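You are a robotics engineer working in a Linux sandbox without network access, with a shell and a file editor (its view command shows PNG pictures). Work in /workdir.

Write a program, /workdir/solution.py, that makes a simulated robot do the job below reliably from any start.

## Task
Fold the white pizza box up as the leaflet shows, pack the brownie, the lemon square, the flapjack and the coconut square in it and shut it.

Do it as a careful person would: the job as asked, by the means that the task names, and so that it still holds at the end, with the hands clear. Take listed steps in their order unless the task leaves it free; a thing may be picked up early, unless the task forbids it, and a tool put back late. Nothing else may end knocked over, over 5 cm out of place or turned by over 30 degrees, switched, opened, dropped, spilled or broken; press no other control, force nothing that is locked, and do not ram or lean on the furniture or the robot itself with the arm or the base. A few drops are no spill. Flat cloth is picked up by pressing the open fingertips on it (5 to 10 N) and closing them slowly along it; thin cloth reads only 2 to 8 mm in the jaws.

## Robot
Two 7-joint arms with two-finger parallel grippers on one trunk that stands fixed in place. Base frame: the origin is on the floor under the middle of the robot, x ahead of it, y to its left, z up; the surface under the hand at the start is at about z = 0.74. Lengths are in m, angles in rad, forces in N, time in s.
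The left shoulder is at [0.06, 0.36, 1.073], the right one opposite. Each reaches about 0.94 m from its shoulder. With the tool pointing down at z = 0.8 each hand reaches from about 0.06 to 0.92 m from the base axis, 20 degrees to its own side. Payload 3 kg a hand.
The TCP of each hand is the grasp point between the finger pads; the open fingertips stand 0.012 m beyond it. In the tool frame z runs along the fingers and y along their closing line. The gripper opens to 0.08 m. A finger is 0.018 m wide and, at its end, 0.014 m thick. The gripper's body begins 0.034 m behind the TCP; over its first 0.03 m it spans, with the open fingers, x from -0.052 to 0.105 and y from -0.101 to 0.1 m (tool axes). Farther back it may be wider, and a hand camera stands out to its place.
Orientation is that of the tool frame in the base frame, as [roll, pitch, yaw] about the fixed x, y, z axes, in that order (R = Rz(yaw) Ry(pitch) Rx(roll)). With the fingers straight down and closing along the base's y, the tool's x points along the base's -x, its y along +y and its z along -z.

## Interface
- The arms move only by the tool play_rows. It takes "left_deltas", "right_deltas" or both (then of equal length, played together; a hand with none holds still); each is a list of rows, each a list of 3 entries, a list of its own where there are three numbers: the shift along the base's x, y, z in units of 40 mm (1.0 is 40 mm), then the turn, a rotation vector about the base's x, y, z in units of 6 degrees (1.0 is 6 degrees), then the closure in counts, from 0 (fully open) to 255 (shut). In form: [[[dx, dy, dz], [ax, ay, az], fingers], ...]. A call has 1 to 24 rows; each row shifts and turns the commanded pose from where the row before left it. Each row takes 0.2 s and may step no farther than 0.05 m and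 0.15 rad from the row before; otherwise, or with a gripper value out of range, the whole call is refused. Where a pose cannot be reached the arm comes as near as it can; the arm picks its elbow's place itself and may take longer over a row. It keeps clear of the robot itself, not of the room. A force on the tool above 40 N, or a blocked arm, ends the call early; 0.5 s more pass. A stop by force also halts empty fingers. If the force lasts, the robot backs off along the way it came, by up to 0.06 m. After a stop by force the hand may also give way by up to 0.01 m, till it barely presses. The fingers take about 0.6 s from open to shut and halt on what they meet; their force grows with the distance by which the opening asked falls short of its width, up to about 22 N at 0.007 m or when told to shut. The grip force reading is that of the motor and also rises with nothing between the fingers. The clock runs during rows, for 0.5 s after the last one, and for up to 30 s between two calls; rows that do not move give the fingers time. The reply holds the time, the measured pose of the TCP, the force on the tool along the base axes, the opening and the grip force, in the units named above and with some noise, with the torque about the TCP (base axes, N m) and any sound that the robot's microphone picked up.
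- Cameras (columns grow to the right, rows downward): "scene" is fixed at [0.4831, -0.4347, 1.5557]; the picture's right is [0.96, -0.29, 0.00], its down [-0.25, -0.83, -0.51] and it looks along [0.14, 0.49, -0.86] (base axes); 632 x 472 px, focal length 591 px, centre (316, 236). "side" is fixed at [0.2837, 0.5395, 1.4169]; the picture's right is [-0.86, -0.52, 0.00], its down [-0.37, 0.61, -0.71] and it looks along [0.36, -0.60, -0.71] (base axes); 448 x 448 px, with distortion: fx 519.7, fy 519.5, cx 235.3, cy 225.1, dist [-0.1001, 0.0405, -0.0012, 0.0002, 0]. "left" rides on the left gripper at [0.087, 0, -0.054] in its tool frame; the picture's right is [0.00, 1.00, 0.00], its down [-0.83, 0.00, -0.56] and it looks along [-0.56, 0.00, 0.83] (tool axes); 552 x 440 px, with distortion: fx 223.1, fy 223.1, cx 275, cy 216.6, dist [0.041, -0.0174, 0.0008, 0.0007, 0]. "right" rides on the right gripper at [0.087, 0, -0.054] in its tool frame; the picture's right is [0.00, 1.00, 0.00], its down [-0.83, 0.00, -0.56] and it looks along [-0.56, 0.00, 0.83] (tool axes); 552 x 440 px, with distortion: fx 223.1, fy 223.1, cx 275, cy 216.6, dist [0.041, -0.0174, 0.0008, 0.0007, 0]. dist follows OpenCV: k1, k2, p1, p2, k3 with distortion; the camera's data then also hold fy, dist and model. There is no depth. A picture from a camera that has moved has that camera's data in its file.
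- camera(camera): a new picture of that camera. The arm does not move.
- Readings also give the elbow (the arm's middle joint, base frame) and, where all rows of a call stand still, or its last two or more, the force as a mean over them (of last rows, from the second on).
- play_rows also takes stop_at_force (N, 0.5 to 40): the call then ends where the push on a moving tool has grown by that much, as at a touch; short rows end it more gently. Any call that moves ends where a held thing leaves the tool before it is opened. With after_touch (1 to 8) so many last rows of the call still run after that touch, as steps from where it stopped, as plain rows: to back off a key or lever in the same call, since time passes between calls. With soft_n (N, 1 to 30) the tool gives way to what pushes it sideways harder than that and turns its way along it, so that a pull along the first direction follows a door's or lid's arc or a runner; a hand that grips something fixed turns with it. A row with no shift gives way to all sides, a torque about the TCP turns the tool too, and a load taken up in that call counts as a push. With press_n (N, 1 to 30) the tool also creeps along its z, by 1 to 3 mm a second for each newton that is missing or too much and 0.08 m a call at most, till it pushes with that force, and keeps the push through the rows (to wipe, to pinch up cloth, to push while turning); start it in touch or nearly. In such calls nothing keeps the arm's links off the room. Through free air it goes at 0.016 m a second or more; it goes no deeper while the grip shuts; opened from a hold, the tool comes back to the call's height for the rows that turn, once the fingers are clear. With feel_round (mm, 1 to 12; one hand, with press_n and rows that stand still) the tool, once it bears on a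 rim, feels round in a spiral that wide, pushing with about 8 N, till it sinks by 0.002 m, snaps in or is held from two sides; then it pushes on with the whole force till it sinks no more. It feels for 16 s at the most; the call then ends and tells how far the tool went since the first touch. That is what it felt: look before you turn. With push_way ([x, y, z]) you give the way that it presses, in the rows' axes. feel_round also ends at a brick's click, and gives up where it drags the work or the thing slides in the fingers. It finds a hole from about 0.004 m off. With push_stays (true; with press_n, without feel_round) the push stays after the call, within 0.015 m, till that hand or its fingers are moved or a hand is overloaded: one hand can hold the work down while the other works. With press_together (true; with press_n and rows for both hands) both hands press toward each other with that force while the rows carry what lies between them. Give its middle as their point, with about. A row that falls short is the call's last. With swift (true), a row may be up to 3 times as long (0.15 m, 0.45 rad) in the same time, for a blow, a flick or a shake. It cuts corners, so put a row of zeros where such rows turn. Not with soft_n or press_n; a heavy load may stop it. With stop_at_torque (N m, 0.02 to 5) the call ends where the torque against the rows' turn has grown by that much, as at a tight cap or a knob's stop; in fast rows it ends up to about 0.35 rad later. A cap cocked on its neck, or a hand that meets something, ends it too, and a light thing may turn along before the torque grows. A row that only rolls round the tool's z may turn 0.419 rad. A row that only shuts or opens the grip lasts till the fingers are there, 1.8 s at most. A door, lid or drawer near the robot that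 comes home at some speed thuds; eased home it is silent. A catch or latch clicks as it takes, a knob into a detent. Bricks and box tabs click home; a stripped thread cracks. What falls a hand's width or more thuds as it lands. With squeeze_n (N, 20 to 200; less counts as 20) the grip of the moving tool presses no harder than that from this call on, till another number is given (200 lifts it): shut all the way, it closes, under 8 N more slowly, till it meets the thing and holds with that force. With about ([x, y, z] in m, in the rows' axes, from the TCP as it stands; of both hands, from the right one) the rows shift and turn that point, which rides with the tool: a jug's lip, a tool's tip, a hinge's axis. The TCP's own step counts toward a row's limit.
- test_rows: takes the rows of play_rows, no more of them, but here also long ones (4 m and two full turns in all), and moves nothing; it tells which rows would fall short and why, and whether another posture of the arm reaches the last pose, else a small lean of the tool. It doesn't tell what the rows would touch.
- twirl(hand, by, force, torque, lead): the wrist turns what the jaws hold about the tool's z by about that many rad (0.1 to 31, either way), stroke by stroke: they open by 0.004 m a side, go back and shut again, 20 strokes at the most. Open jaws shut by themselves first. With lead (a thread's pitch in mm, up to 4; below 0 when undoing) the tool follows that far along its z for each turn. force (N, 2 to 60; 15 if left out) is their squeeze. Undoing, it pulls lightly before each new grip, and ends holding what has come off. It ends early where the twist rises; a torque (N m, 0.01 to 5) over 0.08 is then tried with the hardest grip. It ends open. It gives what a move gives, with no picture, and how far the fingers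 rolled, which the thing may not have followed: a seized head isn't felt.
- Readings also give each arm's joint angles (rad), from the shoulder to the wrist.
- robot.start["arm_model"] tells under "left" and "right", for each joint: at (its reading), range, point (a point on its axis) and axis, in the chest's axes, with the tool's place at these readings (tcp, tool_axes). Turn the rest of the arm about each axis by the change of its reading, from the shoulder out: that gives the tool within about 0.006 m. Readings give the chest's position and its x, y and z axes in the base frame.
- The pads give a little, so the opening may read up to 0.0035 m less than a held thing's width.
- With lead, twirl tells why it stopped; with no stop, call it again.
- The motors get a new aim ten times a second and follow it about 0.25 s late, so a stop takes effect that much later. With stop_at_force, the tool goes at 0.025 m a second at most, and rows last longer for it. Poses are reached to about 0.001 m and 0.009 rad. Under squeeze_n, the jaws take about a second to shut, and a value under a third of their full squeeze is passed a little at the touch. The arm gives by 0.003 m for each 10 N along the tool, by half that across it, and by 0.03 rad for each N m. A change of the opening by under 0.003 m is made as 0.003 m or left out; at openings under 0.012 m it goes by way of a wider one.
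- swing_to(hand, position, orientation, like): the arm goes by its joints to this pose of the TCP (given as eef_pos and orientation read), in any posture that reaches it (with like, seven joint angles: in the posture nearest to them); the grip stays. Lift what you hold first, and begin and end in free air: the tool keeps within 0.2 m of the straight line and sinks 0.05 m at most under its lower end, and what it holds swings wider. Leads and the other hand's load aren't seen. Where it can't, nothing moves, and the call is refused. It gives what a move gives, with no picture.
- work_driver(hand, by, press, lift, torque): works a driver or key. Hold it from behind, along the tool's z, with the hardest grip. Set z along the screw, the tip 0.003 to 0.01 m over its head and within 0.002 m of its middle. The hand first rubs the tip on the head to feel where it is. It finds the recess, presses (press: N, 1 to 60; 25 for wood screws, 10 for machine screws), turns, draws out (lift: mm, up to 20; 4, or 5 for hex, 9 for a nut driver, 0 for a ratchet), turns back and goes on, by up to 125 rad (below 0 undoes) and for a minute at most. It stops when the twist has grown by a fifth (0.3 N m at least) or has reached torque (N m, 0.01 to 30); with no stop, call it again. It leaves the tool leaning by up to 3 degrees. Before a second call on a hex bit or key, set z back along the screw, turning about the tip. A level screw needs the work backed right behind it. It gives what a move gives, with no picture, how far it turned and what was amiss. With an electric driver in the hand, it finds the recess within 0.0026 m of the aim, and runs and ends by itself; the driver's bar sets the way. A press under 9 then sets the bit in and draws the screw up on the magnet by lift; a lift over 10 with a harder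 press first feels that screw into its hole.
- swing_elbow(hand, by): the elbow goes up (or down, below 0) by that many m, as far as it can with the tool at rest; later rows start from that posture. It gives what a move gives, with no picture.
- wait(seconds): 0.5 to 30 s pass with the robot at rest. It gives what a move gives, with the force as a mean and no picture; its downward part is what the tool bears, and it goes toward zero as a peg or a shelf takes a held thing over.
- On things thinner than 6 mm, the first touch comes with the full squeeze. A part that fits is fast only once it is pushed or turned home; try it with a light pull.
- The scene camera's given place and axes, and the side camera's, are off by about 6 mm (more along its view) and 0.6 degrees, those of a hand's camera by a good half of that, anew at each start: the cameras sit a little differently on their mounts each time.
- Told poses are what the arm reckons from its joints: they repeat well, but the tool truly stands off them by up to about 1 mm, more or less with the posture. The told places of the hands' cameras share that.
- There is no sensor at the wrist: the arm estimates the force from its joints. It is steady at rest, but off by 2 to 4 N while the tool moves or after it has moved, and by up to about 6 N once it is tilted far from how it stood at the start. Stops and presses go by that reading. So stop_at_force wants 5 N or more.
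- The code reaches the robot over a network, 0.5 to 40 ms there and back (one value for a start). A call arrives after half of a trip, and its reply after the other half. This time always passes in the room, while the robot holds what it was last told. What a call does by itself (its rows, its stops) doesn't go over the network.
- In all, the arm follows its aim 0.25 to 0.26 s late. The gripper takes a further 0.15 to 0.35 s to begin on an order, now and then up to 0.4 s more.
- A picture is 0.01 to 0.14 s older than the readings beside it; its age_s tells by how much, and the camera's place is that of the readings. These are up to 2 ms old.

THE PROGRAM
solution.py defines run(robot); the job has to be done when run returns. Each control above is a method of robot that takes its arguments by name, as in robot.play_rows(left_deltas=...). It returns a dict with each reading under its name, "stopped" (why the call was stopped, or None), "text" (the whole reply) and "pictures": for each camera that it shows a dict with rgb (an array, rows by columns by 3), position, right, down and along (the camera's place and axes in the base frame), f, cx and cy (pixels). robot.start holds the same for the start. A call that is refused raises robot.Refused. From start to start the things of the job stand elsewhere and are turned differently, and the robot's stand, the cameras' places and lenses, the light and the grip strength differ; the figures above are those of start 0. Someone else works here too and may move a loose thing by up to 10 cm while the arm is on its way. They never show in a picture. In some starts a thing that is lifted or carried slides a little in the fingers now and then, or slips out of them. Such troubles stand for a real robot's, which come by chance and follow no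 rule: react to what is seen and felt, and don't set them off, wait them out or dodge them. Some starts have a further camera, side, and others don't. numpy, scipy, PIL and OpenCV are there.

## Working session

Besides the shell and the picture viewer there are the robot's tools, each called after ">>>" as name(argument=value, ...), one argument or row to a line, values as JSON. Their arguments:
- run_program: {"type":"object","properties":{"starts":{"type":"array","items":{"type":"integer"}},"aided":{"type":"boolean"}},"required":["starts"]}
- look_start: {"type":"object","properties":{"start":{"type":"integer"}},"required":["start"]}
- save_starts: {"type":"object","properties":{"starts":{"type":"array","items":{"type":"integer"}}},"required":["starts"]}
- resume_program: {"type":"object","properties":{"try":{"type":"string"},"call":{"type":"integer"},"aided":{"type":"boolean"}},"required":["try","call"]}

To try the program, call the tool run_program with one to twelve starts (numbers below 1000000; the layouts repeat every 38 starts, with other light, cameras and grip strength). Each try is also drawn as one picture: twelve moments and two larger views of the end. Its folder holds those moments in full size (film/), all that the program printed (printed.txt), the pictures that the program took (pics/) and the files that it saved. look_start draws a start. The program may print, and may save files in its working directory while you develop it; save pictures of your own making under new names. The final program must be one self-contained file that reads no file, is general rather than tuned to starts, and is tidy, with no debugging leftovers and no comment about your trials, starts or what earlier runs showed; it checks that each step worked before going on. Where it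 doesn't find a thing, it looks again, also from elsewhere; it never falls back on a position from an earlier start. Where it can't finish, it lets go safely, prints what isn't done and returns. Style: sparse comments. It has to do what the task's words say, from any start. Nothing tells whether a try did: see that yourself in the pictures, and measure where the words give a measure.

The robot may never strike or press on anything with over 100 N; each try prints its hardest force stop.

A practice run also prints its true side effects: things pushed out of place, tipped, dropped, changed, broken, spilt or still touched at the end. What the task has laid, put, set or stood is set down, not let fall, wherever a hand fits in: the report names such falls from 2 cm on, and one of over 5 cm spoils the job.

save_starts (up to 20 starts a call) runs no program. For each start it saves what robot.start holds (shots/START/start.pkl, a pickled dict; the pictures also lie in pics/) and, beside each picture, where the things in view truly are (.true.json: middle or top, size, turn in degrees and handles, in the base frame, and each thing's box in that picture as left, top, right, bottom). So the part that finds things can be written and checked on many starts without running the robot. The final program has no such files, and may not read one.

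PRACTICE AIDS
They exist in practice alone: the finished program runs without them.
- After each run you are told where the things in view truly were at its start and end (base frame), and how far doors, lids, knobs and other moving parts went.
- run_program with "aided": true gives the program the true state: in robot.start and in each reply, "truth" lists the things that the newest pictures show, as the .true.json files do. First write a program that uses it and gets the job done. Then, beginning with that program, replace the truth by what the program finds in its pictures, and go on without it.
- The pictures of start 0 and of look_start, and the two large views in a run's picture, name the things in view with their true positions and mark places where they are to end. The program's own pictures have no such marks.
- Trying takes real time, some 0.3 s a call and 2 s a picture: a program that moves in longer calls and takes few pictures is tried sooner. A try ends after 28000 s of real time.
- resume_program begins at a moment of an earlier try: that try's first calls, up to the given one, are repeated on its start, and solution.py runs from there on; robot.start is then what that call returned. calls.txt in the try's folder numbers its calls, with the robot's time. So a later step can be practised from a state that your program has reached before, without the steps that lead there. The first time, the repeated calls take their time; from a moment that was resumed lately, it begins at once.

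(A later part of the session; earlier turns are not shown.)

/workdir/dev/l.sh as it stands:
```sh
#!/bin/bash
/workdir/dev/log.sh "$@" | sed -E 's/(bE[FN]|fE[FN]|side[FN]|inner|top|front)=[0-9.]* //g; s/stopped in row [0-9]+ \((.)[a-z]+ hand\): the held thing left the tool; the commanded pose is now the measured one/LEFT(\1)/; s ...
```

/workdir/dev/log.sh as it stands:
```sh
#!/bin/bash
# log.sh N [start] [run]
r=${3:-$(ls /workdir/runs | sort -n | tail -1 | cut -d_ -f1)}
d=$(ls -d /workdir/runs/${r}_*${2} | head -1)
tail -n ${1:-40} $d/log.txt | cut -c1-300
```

>>> resume_program(
  try="026_start29",
  call=108,
  aided=true,
)

```text
start 29: the program ran to its end; ended at 203 s after 49 calls; force stops 0; side effects: none; picture: runs/034_start29/film.png
truly, at the start (base frame, m): white pizza box middle [0.607, 0.027, 0.741], turned 179.0 degrees; brownie middle [0.798, 0.124, 0.759], turned -93.0 degrees; white pizza box inside top [0.607, 0.026, 0.743], turned 179.0 degrees; lemon square middle [0.795, 0.042, 0.759], turned -90.0 degrees; flapjack middle [0.793, -0.04, 0.759], turned -95.0 degrees; coconut square middle [0.79, -0.121, 0.759], turned -91.0 degrees; white pizza box lid middle [0.602, -0.189, 0.741], turned to 0.0 degrees (shut 90.0, open 0.0); blue lolly stick middle [0.563, 0.377, 0.797], turned -90.0 degrees; white pizza box lid flap middle [0.6, -0.29, 0.741], turned to 0.0 degrees (shut 90.0, open 0.0); purple lolly stick middle [0.638, 0.377, 0.797], turned -90.0 degrees; white pizza box left lid wing middle [0.698, -0.194, 0.741], turned to 0.0 degrees (shut 90.0, open 0.0); white pizza box right lid wing middle [0.506, -0.19, 0.741], turned to 0.0 degrees (shut 90.0, open 0.0); green lolly stick middle [0.713, 0.377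, 0.797], turned -90.0 degrees; white pizza box back wall middle [0.604, -0.083, 0.741], turned to -0.0 degrees (shut 90.0, open 0.0); orange lolly stick middle [0.563, 0.453, 0.797], turned -90.0 degrees; yellow lolly stick middle [0.638, 0.453, 0.797], turned -90.0 degrees
truly, at the end (base frame, m): white pizza box middle [0.605, 0.03, 0.742], turned 176.0 degrees; brownie middle [0.798, 0.124, 0.759], turned -93.0 degrees; white pizza box inside top [0.605, 0.028, 0.743], turned 176.0 degrees; lemon square middle [0.795, 0.042, 0.759], turned -90.0 degrees; flapjack middle [0.793, -0.04, 0.759], turned -95.0 degrees; coconut square middle [0.79, -0.121, 0.759], turned -91.0 degrees; white pizza box lid middle [0.592, -0.186, 0.742], turned to 0.1 degrees (shut 90.0, open 0.0); white pizza box back wall middle [0.598, -0.081, 0.742], turned to -0.1 degrees (shut 90.0, open 0.0); white pizza box lid flap middle [0.585, -0.287, 0.742], turned to 0.8 degrees (shut 90.0, open 0.0); white pizza box left back ear middle [0.655, -0.056, 0.766], turned to 92.4 degrees (shut 90.0, open 0.0); white pizza box right back ear middle [0.545, -0.05, 0.766], turned to 90.0 degrees (shut 90.0, open 0.0); white pizza box left lid wing middle [0.687, -0.195, 0.742], turned to 0.4 degrees (shut 90.0, open 0.0); white pizza box right lid wing middle [0.496, -0.183, 0.742], turned to 0.3 degrees (shut 90.0, open 0.0); white pizza box left side middle [0.687, 0.025, 0.766], turned to 88.6 degrees (shut 90.0, open 0.0); white pizza box right side middle [0.523, 0.035, 0.766], turned to 88.6 degrees (shut 90.0, open 0.0); narrow platter middle [0.794, 0.001, 0.744], turned -92.0 degrees
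truly, parts that move: white pizza box lid turns from 90 (shut) to 0 (open) degrees: 0 at the start, -0.6 to 0.2 on the way, 0.1 at the end; white pizza box lid flap turns from 90 (shut) to 0 (open) degrees: 0 at the start, 0 to 0.8 on the way, 0.8 at the end; white pizza box left lid wing turns from 90 (shut) to 0 (open) degrees: 0 at the start, 0 to 0.4 on the way, 0.4 at the end; white pizza box right lid wing turns from 90 (shut) to 0 (open) degrees: 0 at the start, 0 to 0.3 on the way, 0.3 at the end; white pizza box back wall turns from 90 (shut) to 0 (open) degrees: -0 at the start, -0.3 to 0.5 on the way, -0.1 at the end; white pizza box left back ear turns from 90 (shut) to 0 (open) degrees: 93 at the start, 91.9 to 93 on the way, 92.4 at the end; white pizza box right back ear turns from 90 (shut) to 0 (open) degrees: 90.7 at the start, 89.6 to 91 on the way, 90 at the end; white pizza box wall top turns from 90 (shut) to 0 (open) degrees: 79.3 at the start, 79.3 to 79.3 on the way, 79.3 at the end
```

```bash
cd /workdir && dev/l.sh 70; python3 dev/last.py - 5 : - 330
```

```text
1 144s tilt_lid/fold_lid_edges B[ -0.2 -318.4 9.5] e[-0.1 -0.4 0.1] F[ 0.3 0.1 -0.6] o49.9 (f z119.9 F[-2 0 -1]) box[0 0 2] 177 t0 
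2 147s tilt_lid/fold_lid_edges F[ 0.2 -85.1 56.5] e[ 0.1 -0.3 -0.3] F[-0.5 0.4 0.9] o80.0 (b z9.6 F[ 0 -1 -1]) box[0 0 2] 177 t0 
3 148s hold_down/tilt_lid F[ 0.5 -85.2 49.3] e[ 0.3 -0.5 0.5] F[-1.9 -1.5 3.4] o79.8 (b z9.5 F[ 0 -1 -1]) box[0 0 1] 177 t0 
4 149s press/hold_down F[ 0.6 -85.3 48.4] e[ 2.7 -2. -0.3] F[-0.4 -2.6 17.9] o79.4 (b z9.7 F[ 0 -1 -1]) box[0 0 1] 177 t0 
5 151s lift_edge/tilt_lid B[ 0. -311.9 3.3] e[ 0. -3.2 2.3] F[-1.3 -6. 4.9] o51.3 (f z48.2 F[-1 -1 20]) box[0 0 1] 177 t0 
6 153s lift_edge/tilt_lid B[ -1. -237.3 179.4] e[-1. -0.5 0.4] F[-1.1 0.3 0. ] o49.9 (f z47.4 F[ 0 0 19]) box[1 2 1] 177 t0 lid=-1 
# 7 lid lifted box[1 2 1] 177 t0 lid=-1 
8 154s tilt_lid/fold_lid_edges B[ -0.4 -319.1 77.5] e[-0.4 0.1 0.1] F[-0.6 1.2 0.4] o49.9 (f z47.4 F[-1 1 20]) box[1 2 1] 177 t0 flap=1 
# 9 lid rest box[1 2 1] 177 t0 flap=1 
10 158s fold_rim/fold_lid_edges B[ 91.5 -268. 21.9] e[ 0.1 -0.1 -0.1] F[ 0.3 1. -0.2] o74.1 F[ 0.7 -168.1 40.3] e[ 0.4 -0.1 0.1] F[-0.5 -0.9 -1.5] o55.9 box[0 2 1] 177 t0 flap=1 
11 159s fold_rim/fold_lid_edges B[ 73.4 -268. 22.8] e[ 0. -0.3 0.8] F[-0.4 0.4 -2.4] o74.1 (f z40.3 F[ 0 -1 -1]) box[0 2 1] 177 t0 flap=1 
# 12 parked box[0 2 1] 177 t0 flap=1 
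13 160s fold_rim/fold_lid_edges F[ 1.2 -168.1 5.2] e[ 0.9 -0.1 5.1] F[-0.2 0.5 8.4] o55.7 (b z22.4 F[-1 1 -2]) box[0 2 2] 177 t0 flap=1 
14 162s press/fold_rim F[ 1.3 -168.2 4.9] e[ 3.1 -1.9 4.8] F[-2.4 1.8 24.5] o55.7 (b z21.8 F[ 0 0 -2]) box[0 2 2] 177 t0 flap=1 
# 15 flat box[0 2 2] 177 t0 flap=1 
16 166s fold_rim/fold_lid_edges B[ 12.8 -267.3 19.5] e[-0.5 -0.7 -0.2] F[-0.4 0.7 0.1] o74.1 (f z4.9 F[-3 3 27]) box[0 2 2] 177 t0 flap=1 
# 18 pressed box[0 2 2] 177 t0 flap=1 
19 169s fold_rim/fold_lid_edges B[ 54.6 -268.4 81.8] e[ 0.2 -0.9 -0.2] F[ 0.7 -0.9 -1.3] o74.1 (f z4.9 F[ 0 0 25]) box[0 2 2] 177 t0 flap=1 
20 171s fold_rim/fold_lid_edges F[ -0.9 -167.7 37.7] e[-0.9 0.3 -2.3] F[-0.2 -0.4 -0.4] o55.9 (b z81.1 F[ 0 -1 -1]) box[0 3 2] 177 t0 flap=1 
# 21 rest box[0 3 2] 177 t0 flap=1 
22 173s fold_rim/fold_lid_edges B[ -91.7 -268.1 22. ] e[-0.1 -0.2 -0. ] F[-0.7 2.4 0.7] o74.1 F[ -1.2 -167.9 38.1] e[-0. -0. 0.] F[-1. -1.5 -0.1] o55.9 box[0 3 2] 177 t0 flap=1 
23 174s fold_rim/fold_lid_edges F[ 0.7 -168.3 40.2] e[ 0.4 -0.1 0.1] F[ 0.4 -0.6 -0.7] o55.9 (b z21.0 F[-1 2 0]) box[0 3 2] 177 t0 flap=1 
24 175s fold_rim/fold_lid_edges B[ -73.9 -268.1 21.4] e[-0.5 -0.3 -0.6] F[-1.3 0.9 0.2] o74.1 (f z40.0 F[ 1 0 -1]) box[0 3 2] 177 t0 flap=1 
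# 25 parked box[0 3 2] 177 t0 flap=1 
26 177s fold_rim/fold_lid_edges F[ 1.9 -168.2 4.9] e[ 1.6 -0.1 4.8] F[-2.3 1.9 9.7] o55.9 (b z21.6 F[-1 1 0]) box[0 3 2] 177 t0 flap=1 
27 178s press/fold_rim F[ 2. -168.3 4.6] e[ 3.6 -1.8 4.5] F[-2.2 1.2 23.6] o55.9 (b z21.7 F[-1 1 0]) box[0 2 2] 177 t0 flap=1 
# 28 flat box[0 2 2] 177 t0 flap=1 
29 182s fold_rim/fold_lid_edges B[ -13. -267. 20.] e[ 0.3 -0.4 0.3] F[-0.1 0.2 -1.1] o74.1 (f z4.6 F[-3 1 25]) box[0 2 2] 177 t0 flap=1 
# 31 pressed box[0 2 2] 177 t0 flap=1 
32 185s fold_rim/fold_lid_edges B[ -55.2 -268.1 81.4] e[-0.8 -0.5 -0.5] F[-0.1 2.4 -0.8] o74.1 (f z4.6 F[-2 2 25]) box[0 2 2] 177 t0 flap=1 
33 186s fold_rim/fold_lid_edges F[ 0.2 -168. 39.1] e[ 0.2 0. -0.9] F[-0. -1.5 -0.2] o55.9 (b z81.8 F[-2 2 0]) box[-1 3 2] 177 t0 flap=1 
# 34 rest box[-1 3 2] 177 t0 flap=1 
35 188s fold_rim/fold_lid_edges B[ -0.3 -355.3 6.2] e[-0.1 -0. -0.1] F[-1.1 1.3 -1.3] o49.9 F[ 0.1 -167.7 39. ] e[ 0. 0.2 -0.5] F[ 0.5 -1.4 -0.7] o55.9 box[-1 3 2] 177 t0 flap=1 
36 189s fold_rim/fold_lid_edges B[ -0.5 -336.8 6. ] e[-0.5 0.4 -0.4] F[-0.4 1.4 -0.2] o49.9 (f z38.9 F[ 0 -1 -1]) box[-1 3 2] 177 t0 flap=1 
# 37 parked box[-1 3 2] 177 t0 flap=1 
38 191s fold_rim/fold_lid_edges F[ 0.6 -168.6 4.9] e[ 0.6 -0.7 5.4] F[-1. 1.7 10.6] o56.4 (b z6.3 F[0 1 0]) box[-1 3 2] 177 t0 flap=1 
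39 192s press/fold_rim F[ 0.7 -168.7 4.7] e[ 2.6 -2.4 5.2] F[-1.5 2. 23.6] o56.4 (b z6.5 F[-1 1 0]) box[-1 3 2] 177 t0 flap=1 
# 40 flat box[-1 3 2] 177 t0 flap=1 
41 196s fold_rim/fold_lid_edges B[ 0.1 -275.3 4.5] e[ 0.1 -0.2 1.9] F[-1.3 -0.1 3.1] o50.1 (f z4.6 F[-2 2 25]) box[-1 3 2] 177 t0 flap=1 
# 43 pressed box[-1 3 2] 177 t0 flap=1 
44 201s fold_rim/fold_lid_edges B[ 0.4 -319. 68.5] e[ 0.4 -0.1 0.2] F[-2.2 3.1 -2.3] o49.9 (f z4.6 F[-2 2 26]) box[-1 3 2] 177 t0 flap=1 
45 202s fold_rim/fold_lid_edges F[ 0.4 -168.4 39.4] e[ 0.4 -0.4 -0.6] F[-0.5 -0.3 -2.1] o55.9 (b z68.2 F[-2 2 -2]) box[-2 4 2] 176 t0 flap=1 
# 46 rest box[-2 4 2] 176 t0 flap=1 
# 49 end box[-2 4 2] 176 t0 flap=1 
```

```bash
cd /workdir && ls && cat src/core.py
```

```text
dev
pics
runs
shots
solution.py
src
start0
import re

import cv2
import numpy as np
from scipy import ndimage, optimize
from scipy.spatial.transform import Rotation

# The work frame has its origin on the table under the middle of the box's floor,
# X away from the robot, Y toward the box's front wall and Z up.
EX, EY, EZ = np.eye(3)
CARD = 0.003
TIP = 0.012
FINGER = 0.014
GIVE, DRIFT = 0.00055, 0.00016
SHOULDERS = {'left': np.array([0.06, 0.36, 1.073]), 'right': np.array([0.06, -0.36, 1.073])}
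FRONT, BACK = 'front hand', 'back hand'
SHUT, OPEN = 255, 0


class Trouble(Exception):
    """A step that could not be done."""


def vec(*values):
    return np.array(values, float)


def cos(degrees):
    return np.cos(np.radians(degrees))


def sin(degrees):
    return np.sin(np.radians(degrees))


def turn(axis, degrees):
    return Rotation.from_rotvec(np.asarray(axis) * np.radians(degrees)).as_matrix()


def counts(opening):
    return int(np.clip(round(255 * (1 - opening / 0.08)), 0, 255))


def posture(camera, toward=EX, lean=0.0):
    """Fingers down, hand camera on the side `camera`, wrist leaning `toward`."""
    upright = np.column_stack([camera, np.cross(-EZ, camera), -EZ])
    return turn(np.cross(EZ, toward), lean) @ upright


class Hands:
    """Moves the midpoint between the fingertips, in the work frame."""

    batch = 24

    def __init__(self, robot):
        self.robot = robot
        self.reply = robot.start
        self.aims = {arm: self.measured(arm) for arm in ('left', 'right')}
        self.grips = {arm: counts(self.reply[arm + '_opening']) for arm in self.aims}
        self.set_frame(np.zeros(3), 0.0, False)

    def set_frame(self, origin, yaw, mirrored):
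        self.origin, self.yaw, self.mirrored = np.array(origin, float), yaw, mirrored
        self.flip = np.diag([1.0, -1.0 if mirrored else 1.0, 1.0])
        self.axes = turn(EZ, yaw) @ self.flip
        self.arm = dict(zip((FRONT, BACK), ('right', 'left') if mirrored else ('left', 'right')))

    def measured(self, arm):
        return (np.array(self.reply[arm + '_eef_pos']),
                Rotation.from_euler('xyz', self.reply[arm + '_orientation']).as_matrix())

    def to_work(self, tcp, axes):
        return self.axes.T @ (tcp + TIP * axes[:, 2] - self.origin), self.axes.T @ axes @ self.flip

    def to_base(self, tip, axes):
        axes = self.axes @ axes @ self.flip
        return self.origin + self.axes @ tip - TIP * axes[:, 2], axes

    def aim(self, hand):
        return self.to_work(*self.aims[self.arm[hand]])

    def at(self, hand):
        return self.to_work(*self.measured(self.arm[hand]))

    def force(self, hand):
        return self.axes.T @ np.array(self.reply[self.arm[hand] + '_force'])

    def read(self, hand, what):
        return self.reply[self.arm[hand] + '_' + what]

    def track(self, hand, points, step):
        """Base-frame (tcp, axes, grip) for each row through points of (tip[, axes[, grip]])."""
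        tip, axes = self.aim(hand)
        grip, rows = self.grips[self.arm[hand]], []
        for point in points:
            new_tip, new_axes, new_grip = (*point, None, None)[:3]
            new_axes = axes if new_axes is None else new_axes
            grip = grip if new_grip is None else new_grip
            spin = Rotation.from_matrix(new_axes @ axes.T).as_rotvec()
            angle = np.linalg.norm(spin)
            count = max(1, int(np.ceil(max(np.linalg.norm(new_tip - tip) / step, angle / 0.145) - 1e-6)))
            for part in np.arange(1, count + 1) / count:
                between = Rotation.from_rotvec(spin * part).as_matrix() @ axes
                rows.append((*self.to_base(tip + (new_tip - tip) * part, between), grip))
            tip, axes = new_tip, new_axes
        return rows

    def deltas(self, arm, rows):
        tcp, axes = self.aims[arm]
        out = []
        for new_tcp, new_axes, grip in rows:
            spin = Rotation.from_matrix(new_axes @ axes.T).as_rotvec(degrees=True)
            out.append([((new_tcp - tcp) / 0.04).tolist(), (spin / 6).tolist(), int(grip)])
            tcp, axes = new_tcp, new_axes
        return out

    def play(self, paths, step=0.045, free=False, carrying=False, **options):
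        """Plays a path for each hand; tells whether a touch ended it."""
        tracks = {self.arm[hand]: self.track(hand, points, step) for hand, points in paths.items()}
        length = max(map(len, tracks.values()))
        for rows in tracks.values():
            rows += rows[-1:] * (length - len(rows))
        first = 0
        while first < length:
            parts = {arm: rows[first:first + self.batch] for arm, rows in tracks.items()}
            self.reply = self.robot.play_rows(
                **{arm + '_deltas': self.deltas(arm, rows) for arm, rows in parts.items()}, **options)
            stopped = self.reply['stopped']
            for arm, rows in parts.items():
                self.update_aim(arm, rows, stopped, free)
            self.log(paths)
            short = re.search(r'.*out of reach.*', self.reply['text'])
            if short:
                self.aims.update({arm: self.measured(arm) for arm in parts})
                raise Trouble(short.group())
            if not stopped:
                first += self.batch
            elif 'as was asked' in stopped:
                return True
            elif 'left the tool' in stopped and not carrying:
                first += int(re.search(r'row (\d+)', stopped).group(1))
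            else:
                raise Trouble(stopped)
        return False

    def update_aim(self, arm, rows, stopped, free):
        tcp, axes = self.measured(arm)
        row = re.search(r'row (\d+)', stopped or '')
        goal, goal_axes, self.grips[arm] = rows[min(int(row.group(1)), len(rows)) - 1 if row else -1]
        if stopped and 'as was asked' in stopped:
            way = goal - self.aims[arm][0]
            self.aims[arm] = goal + way * ((tcp - goal) @ way) / max(way @ way, 1e-12), goal_axes
        elif stopped or np.linalg.norm(tcp - goal) > 0.02:
            self.aims[arm] = tcp, axes
        elif free:
            # In free air the reading corrects what stops have left of error in the aim.
            share = 1.0 if np.linalg.norm(tcp - goal) > 0.0012 else 0.5
            slip = Rotation.from_matrix(axes @ goal_axes.T).as_rotvec()
            self.aims[arm] = goal + share * (tcp - goal), Rotation.from_rotvec(slip / 2).as_matrix() @ goal_axes
        else:
            self.aims[arm] = goal, goal_axes

    def log(self, paths):
        pass

    def follow(self, hand, points, **options):
        return self.play({hand: points}, **options)

    def shift(self, hand, by, grip=None, **options):
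        return self.follow(hand, [(self.aim(hand)[0] + by, None, grip)], **options)

    def touch(self, hand, by, force=5.0, step=0.002):
        return self.shift(hand, by, step=max(step, np.linalg.norm(by) / 23), stop_at_force=force)

    def press(self, hand, force):
        """Presses down, and goes on pressing till the hand is moved."""
        arm, height = self.arm[hand], self.at(hand)[0][2]
        outward = (self.aims[arm][0] - SHOULDERS[arm]) * vec(1, 1, 0)
        # A pressing arm slides away from its shoulder; the aim takes that back.
        back = -DRIFT * max(force - self.force(hand)[2], 0) * self.axes.T @ outward / np.linalg.norm(outward)
        self.follow(hand, [(self.aim(hand)[0] + part * back,) for part in (0.4, 0.8, 1.0)],
                    press_n=force, push_way=[0, 0, -1], push_stays=True)
        self.aims[arm][0][2] = self.measured(arm)[0][2] - GIVE * force
        if self.force(hand)[2] < force / 2 or self.at(hand)[0][2] < height - 0.009:
            raise Trouble(f'the {hand} finds nothing firm to press on')

    def route(self, hand, tip, axes, grip=None, height=0.085):
        """Up, across at `height`, and down to the pose."""
        here = self.aim(hand)[0]
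        points = [(vec(*here[:2], height),)] if here[2] < height - 0.003 else []
        points.append((vec(*tip[:2], max(height, tip[2])), axes, grip))
        return points + ([(tip,)] if tip[2] < height else [])

    def travel(self, goals, height=0.085):
        """Takes each hand through free air to its goal of (tip, axes[, grip])."""
        self.play({hand: self.route(hand, *goal, height=height) for hand, goal in goals.items()}, free=True)
        for limit in (0.0012, 0.004):
            off = {hand: [goal] for hand, goal in goals.items()
                   if np.linalg.norm(self.at(hand)[0] - goal[0]) > limit}
            if off and limit > 0.002:
                raise Trouble(f'the {next(iter(off))} does not reach its place')
            if off:
                self.play(off, free=True)

    def wait(self, seconds):
        self.reply = self.robot.wait(seconds=seconds)
```

```bash
cd /workdir && cat src/debug.py src/fold.py src/lid.py && cat dev/mk.sh dev/log.sh dev/l.sh dev/last.py
```

```text
import pickle
np.set_printoptions(precision=1, suppress=True, linewidth=200)
SHORT = {'lid flap':'flap','lid':'lid','right lid wing':'wingN','left lid wing':'wingF','right back ear':'bEN','left back ear':'bEF','right front ear':'fEN','left front ear':'fEF','inner wall':'inner','wall top':'top','front wall':'front','back wall':'back','right side':'sideN','left side':'sideF'}
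LOOK = []
DEV = {}
LOG = open('log.txt', 'w', buffering=1)
def state(s, L=None):
    out = ''
    for t in (L or s.reply).get('truth', []):
        n = t['name'].replace('white pizza box','').strip()
        if n == '': out = 'box%s %d t%d '%(np.round(s.axes.T@(np.array(t['centre'])-s.origin)*1000).astype(int), t['yaw'], t['tilt']) + out
        elif n in SHORT and abs(t['now']) > 0.5: out += ('%s=%.'+str(DEV.get('digits',0))+'f ')%(SHORT[n], t['now'])
    return out
def _log(s, paths):
    import inspect
    L = s.reply
    who = [f.function for f in inspect.stack()[2:8] if f.function not in ('follow','shift','travel','play','run','<module>','_run_code','_run_module_as_main','touch')][:2]
    extra = [l for l in L['text'].split('\n') if l.split(':')[0] not in L and 'joints allow a turn' not in l]
    snd = {k:v for k,v in L.items() if re.search('sound|heard|hear|short', k)}
    print(s.robot.n, '%.0fs'%L['t'], '/'.join(who), *['%s%s e%s F%s o%.1f'%(h[0].upper(), s.at(h)[0]*1000, (s.at(h)[0]-s.aim(h)[0])*1000, s.force(h), s.read(h,'opening')*1000) for h in paths], *['(%s z%.1f F%s)'%(h[0], s.at(h)[0][2]*1000, np.round(s.force(h)).astype(int)) for h in (FRONT,BACK) if h not in paths],
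          ('TOUCH' if 'as was asked' in L['stopped'] else L['stopped'][:200]) if L['stopped'] else '', extra or '', snd or '', state(s), file=LOG)
Hands.log = _log
class Counted:
    def __init__(s, robot): s.r = robot; s.n = 0; s.start = robot.start; s.Refused = robot.Refused
    def __getattr__(s, k):
        def f(**kw):
            s.n += 1
            return getattr(s.r, k)(**kw)
        return f
def note(h, *a):
    if LOOK: snap(h, *LOOK)
    print('#', h.robot.n, *a, state(h), file=LOG)
def snap(h, *cams):
    for c in cams: r = h.robot.camera(camera=h.arm.get(c, c))
    if 'truth' in r: h.reply = dict(h.reply, truth=r['truth'])
    return r['pictures'][h.arm.get(c, c)]
def true_frame(h):
    t = [t for t in h.reply['truth'] if t['name'] == 'white pizza box'][0]
    yaw = (t['yaw'] + 360) % 360 - 180
    mirrored = abs(yaw) > 90
    h.set_frame([*t['centre'][:2], 0.74], t['yaw'] if mirrored else yaw, mirrored)
def resume(robot):
    robot = Counted(robot)
    if 'left_opening' not in robot.start: robot.start = robot.wait(seconds=0.5)
    h = Hands(robot); true_frame(h)
    for arm in h.aims:
        fz = h.reply[arm+'_force'][2]
        if fz > 7: h.aims[arm] = h.aims[arm][0]-GIVE*fz*EZ, h.aims[arm][1]
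    return h
def guarded(f):
    def run(robot):
        import traceback
        h = resume(robot)
        try: f(h)
        except Exception: tb=traceback.format_exc(); print(re.findall(r'line (\d+), in (\w+)',tb)[1:], tb.split('\n')[-2], file=LOG); print(tb.split('\n')[-2])
        note(h, 'end')
    return run


class Panel:
    """A panel by a point of its crease, its direction when flat and its length."""

    def __init__(self, x, y, out, length):
        self.crease, self.out, self.length = vec(x, y, CARD / 2), out, length

    def way(self, angle):
        return cos(angle) * self.out + sin(angle) * EZ

    def point(self, angle, radius, off=0.0):
        """The point at `radius` from the crease and `off` outside the panel's middle plane."""
        return self.crease + radius * self.way(angle) + off * self.way(angle - 90)

    def pad_at(self, corner, lean, opening, camera):
        """The pose that has the end of the outer finger's pad at `corner`."""
        return corner - opening / 2 * self.way(-lean), posture(camera, self.out, lean), counts(opening)


def outer_side(hand):
    return EY if hand == FRONT else -EY


def above_card(hand, x, y):
    return vec(x, y, CARD + 0.008), posture(outer_side(hand)), OPEN


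def hold_down(hands, hand, force=20):
    hands.shift(hand, -0.008 * EZ)
    hands.press(hand, force)


LIFT_OPENING, LIFT_LEAN = 0.05, 4.0


def before_edge(panel, camera):
    return panel.pad_at(panel.point(0, panel.length + 0.005, -0.006), LIFT_LEAN, LIFT_OPENING, camera)


def lift_edge(hands, hand, panel, camera, top, give=0.002):
    """Folds a panel up to the angle `top` with a finger pad pressed on its free edge."""
    def pose(angle, radius, sink):
        corner = panel.point(angle, radius, np.interp(angle, [60, 150], [0, 0.0015])) - sink * EZ
        return panel.pad_at(corner, np.interp(angle, [15, 60], [LIFT_LEAN, 15]), LIFT_OPENING, camera)

    push, sink = 0.004, 0.0022
    hands.follow(hand, [pose(0, panel.length + 0.005, -0.002), *[pose(0, panel.length + 0.005, sink)] * 2,
                        pose(0, panel.length + 0.001, sink), pose(0, panel.length - push, sink)])
    # The finger's give tells how hard its pad bears on the edge.
    push += np.clip(2.2 * (give - hands.read(hand, 'opening') + LIFT_OPENING), -0.002, 0.004)
    path = [pose(0, panel.length - push, sink)] * 2
    for angle in (4, 9, *np.linspace(15, top, max(int(top / 9), 2))):
        radius = panel.length - np.interp(angle, [30, 80, 110, 150], [push, 0.003, 0.003, 0])
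        path.append(pose(angle, radius, np.interp(angle, [0, 40, 80], [sink, sink, 0])))
    hands.follow(hand, path)


def fold_ear(hands, side, end):
    hand, holder = (FRONT, BACK) if end > 0 else (BACK, FRONT)
    ear = Panel(side * (0.104 if end > 0 else 0.114), end * 0.083, end * EY, 0.0595 if end > 0 else 0.055)
    hands.travel({hand: before_edge(ear, -EX), holder: above_card(holder, side * 0.06, -0.19 if end > 0 else 0.128)})
    hold_down(hands, holder)
    lift_edge(hands, hand, ear, -EX, 165)
    hands.wait(1.5)
    note(hands, 'pressed')
    hands.shift(hand, 0.07 * EZ, step=0.02)
    note(hands, 'rest')


def push_side(hands, hand, side, force, first=0.0):
    """Stands a side up by a fingertip on the cut-off corner of an ear, and keeps pressing on it."""
    wall = Panel(side * 0.0817, 0.083 * outer_side(hand)[1], side * EX, 0.0463)
    shoulder, reach, grip, ahead = (0.040, -FINGER, SHUT, 0.006) if hand == FRONT else (0.035, 0.04, OPEN, 0.001)

    def pose(angle, gap=0.0):
        corner = wall.point(angle, wall.length - 0.003, -shoulder - 0.006) + gap * wall.way(angle + 27)
        if angle > 63:
            corner[2] = wall.point(angle, wall.length, -shoulder)[2]
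        if not gap:
            corner -= np.interp(angle, [0, 40, 63, 90], [0.001, 0.003, 0.005, 0.007]) * EZ
            corner -= np.interp(angle, [50, 90], [0, ahead]) * wall.out
        return corner - reach * wall.out, posture(outer_side(hand)), grip

    hands.travel({hand: pose(first, 0.007)}, height=0.09)
    hands.follow(hand, [pose(angle) for angle in np.linspace(first, 90, int(2 + (90 - first) / 8))])
    if hands.force(hand)[2] < 4:
        raise Trouble('the side did not come up')
    hands.press(hand, force)


def raise_sides(hands):
    hands.travel({BACK: above_card(BACK, 0.0, -0.15), FRONT: (vec(0.14, 0.083, 0.09), posture(EY), SHUT)})
    hold_down(hands, BACK, 28)
    push_side(hands, FRONT, 1, 14)
    hands.wait(1.5)
    note(hands, 'far side held')
    push_side(hands, FRONT, -1, 16)
    note(hands, 'near side held')
    push_side(hands, BACK, 1, 28, 40)
    note(hands, 'sides')


def roll_pose(wall, fold, lean, opening):
    """The pose that has the back of the inner finger on the outside of the inner wall."""
    front = Panel(0.0, 0.0867, EY, 0.048)
    hinge = front.point(wall, 0.048) + 0.0066 * front.way(wall + fold / 2)
    slope = wall + fold
    edge = hinge + 0.0452 * front.way(slope) + CARD / 2 * front.way(slope - 90)
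    corner = edge - 0.011 * front.way(max(slope, 90 - lean))
    return corner + (FINGER + opening / 2) * front.way(-lean), posture(-EX, EY, lean), counts(opening)


def roll_front(hands):
    inner = Panel(0.0, 0.1395, EY, 0.047)
    hands.travel({FRONT: before_edge(inner, -EX)}, height=0.09)
    note(hands, 'released')
    lift_edge(hands, FRONT, inner, -EX, 70)
    hands.shift(FRONT, 0.04 * EY + 0.015 * EZ)
    note(hands, 'inner lifted')
    tip, axes, grip = roll_pose(0, 22, 5, 0.035)
    hands.travel({FRONT: (tip + 0.012 * EY, axes, grip)}, height=0.06)
    hands.batch = 2
    steps = [(0, 24, 5), (3, 32, 8), (10, 42, 12), (20, 52, 16), (30, 58, 20), (40, 62, 22), (50, 65, 22),
             (60, 68, 22), (70, 70, 22), (80, 73, 22), (90, 76, 22)]
    path = [roll_pose(*step, 0.035) for step in steps]
    path += [(vec(0, y, z), posture(-EX, EY, lean)) for y, z, lean in
             ((0.074, 0.049, 22), (0.074, 0.042, 18), (0.073, 0.035, 14), (0.072, 0.027, 12), (0.072, 0.019, 12))]
    hands.follow(FRONT, path)
    hands.batch = 24
    note(hands, 'rolled')
    for opening, lean in ((0.026, 9), (0.017, 5), (0.008, 2)):
        hands.follow(FRONT, [(vec(0, 0.0882 - max(opening, 0.0096) / 2, 0.019), posture(-EX, EY, lean), counts(opening))] * 3)
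    note(hands, 'closed')


def on_back_ears():
    return vec(0, -0.0845, 0.057), posture(EY, EY, 15), OPEN


def tilt_lid(hands):
    """Bends the back crease, so that the lid's wings and flap stay off the table."""
    lid = Panel(0.0, -0.0867, -EY, 0.2509)
    hands.travel({BACK: before_edge(lid, -EX)})
    hands.travel({FRONT: on_back_ears()})
    hold_down(hands, FRONT, 20)
    lift_edge(hands, BACK, lid, -EX, 45, 0.0015)
    note(hands, 'lid lifted')
    hands.follow(BACK, [lid.pad_at(lid.point(angle, lid.length + gap, 0.004), 15, LIFT_OPENING, -EX) for angle, gap in
                        ((36, -0.004), (27, -0.004), (20, -0.002), (16, 0.015))])
    note(hands, 'lid rest')


def fold_rim(hands, panel, top, seconds):
    """Folds a wing or the flap: the lid is pressed flat while a finger is under the panel."""
    wing = abs(panel.out[0]) > 0.5
    aside = turn(EX, 8 if wing else 0)

    def pose(angle, gap=0.0):
        lean = np.interp(angle, [40, 100, 160], [20, 15, 5])
        corner = panel.point(angle, panel.length, CARD / 2) - 0.008 * panel.way(max(angle, 90 - lean))
        corner += (gap - np.interp(angle, [90, 130], [0.003, 0])) * panel.out - np.interp(angle, [100, 160], [0, 0.004]) * EZ
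        reach = -0.037 if wing else 0.009
        return (corner + reach * aside @ panel.way(-lean), aside @ posture(-EY, panel.out, lean),
                counts(0.074 if wing else 0.05))

    holder = vec(0, -0.168, 0.04), posture(EY, EY, 15), counts(0.056)
    hands.travel({BACK: pose(25, 0.018), FRONT: holder}, height=0.09)
    hands.follow(BACK, [pose(25)], step=0.01)
    note(hands, 'parked')
    hands.shift(FRONT, -0.04 * EZ, step=0.008)
    hands.press(FRONT, 26)
    note(hands, 'flat')
    hands.follow(BACK, [pose(angle) for angle in np.linspace(32, top, int(top / 10))])
    hands.wait(seconds)
    note(hands, 'pressed')
    hands.follow(BACK, [pose(angle, 0.003) for angle in (top - 25, 110, 80)] + [(pose(70, 0.003)[0] + 0.04 * EZ,)])
    hands.follow(FRONT, [holder], step=0.01)
    note(hands, 'rest')


def fold_lid_edges(hands, wing_top=150, flap_top=172):
    tilt_lid(hands)
    fold_rim(hands, Panel(0.077, -0.266, EX, 0.04), wing_top, 1.5)
    fold_rim(hands, Panel(-0.077, -0.266, -EX, 0.04), wing_top, 1.5)
    fold_rim(hands, Panel(0.0, -0.2976, -EY, 0.04), flap_top, 2.5)
#!/bin/bash
# usage: mk.sh files... < run body
cd /workdir; cat src/core.py src/debug.py > solution.py
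for f in "$@"; do cat src/$f.py >> solution.py; done
printf '\n\n' >> solution.py; cat >> solution.py; python3 -c "import ast;ast.parse(open('solution.py').read())"
#!/bin/bash
# log.sh N [start] [run]
r=${3:-$(ls /workdir/runs | sort -n | tail -1 | cut -d_ -f1)}
d=$(ls -d /workdir/runs/${r}_*${2} | head -1)
tail -n ${1:-40} $d/log.txt | cut -c1-300
#!/bin/bash
/workdir/dev/log.sh "$@" | sed -E 's/(bE[FN]|fE[FN]|side[FN]|inner|top|front)=[0-9.]* //g; s/stopped in row [0-9]+ \((.)[a-z]+ hand\): the held thing left the tool; the commanded pose is now the measured one/LEFT(\1)/; s/  +/ /g' | cut -c1-220
import sys, glob, cv2, numpy as np, os
def lastrun(k=1): return sorted(glob.glob('/workdir/runs/*'), key=lambda p:int(os.path.basename(p).split('_')[0]))[-k]
if __name__=='__main__':
    a=sys.argv[1:]
    run=lastrun() if a[0]=='-' else glob.glob('/workdir/runs/%03d_*'%int(a[0]))[0]
    fs=[f for f in sorted(glob.glob(run+'/pics/*.png')) if not os.path.basename(f).startswith('000')]
    cols=int(a[1]); sel=a[2] if len(a)>2 else ':'
    if len(a)>3 and a[3]!='-': fs=[f for f in fs if any(c in os.path.basename(f) for c in a[3].split(','))]
    fs=eval('fs[%s]'%sel) if ':' in sel else [fs[int(i)] for i in sel.split(',')]
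    w=int(a[4]) if len(a)>4 else 552; h=w*440//552
    ims=[]
    for f in fs:
        im=cv2.imread(f)
        if 'left' in os.path.basename(f) or 'right' in os.path.basename(f): im=cv2.rotate(im,cv2.ROTATE_180)
        s=min(w/im.shape[1],h/im.shape[0]); im=cv2.resize(im,None,fx=s,fy=s,interpolation=cv2.INTER_AREA if s<1 else cv2.INTER_CUBIC)
        o=np.zeros((h,w,3),np.uint8); o[:im.shape[0],:im.shape[1]]=im[:h,:w]
        cv2.putText(o,os.path.basename(f)[:-4],(4,16),0,0.55,(0,0,255),2); ims.append(o)
    while len(ims)%cols: ims.append(ims[0]*0)
    cv2.imwrite('/workdir/pics/v.png',np.vstack([np.hstack(ims[j:j+cols]) for j in range(0,len(ims),cols)]))
```

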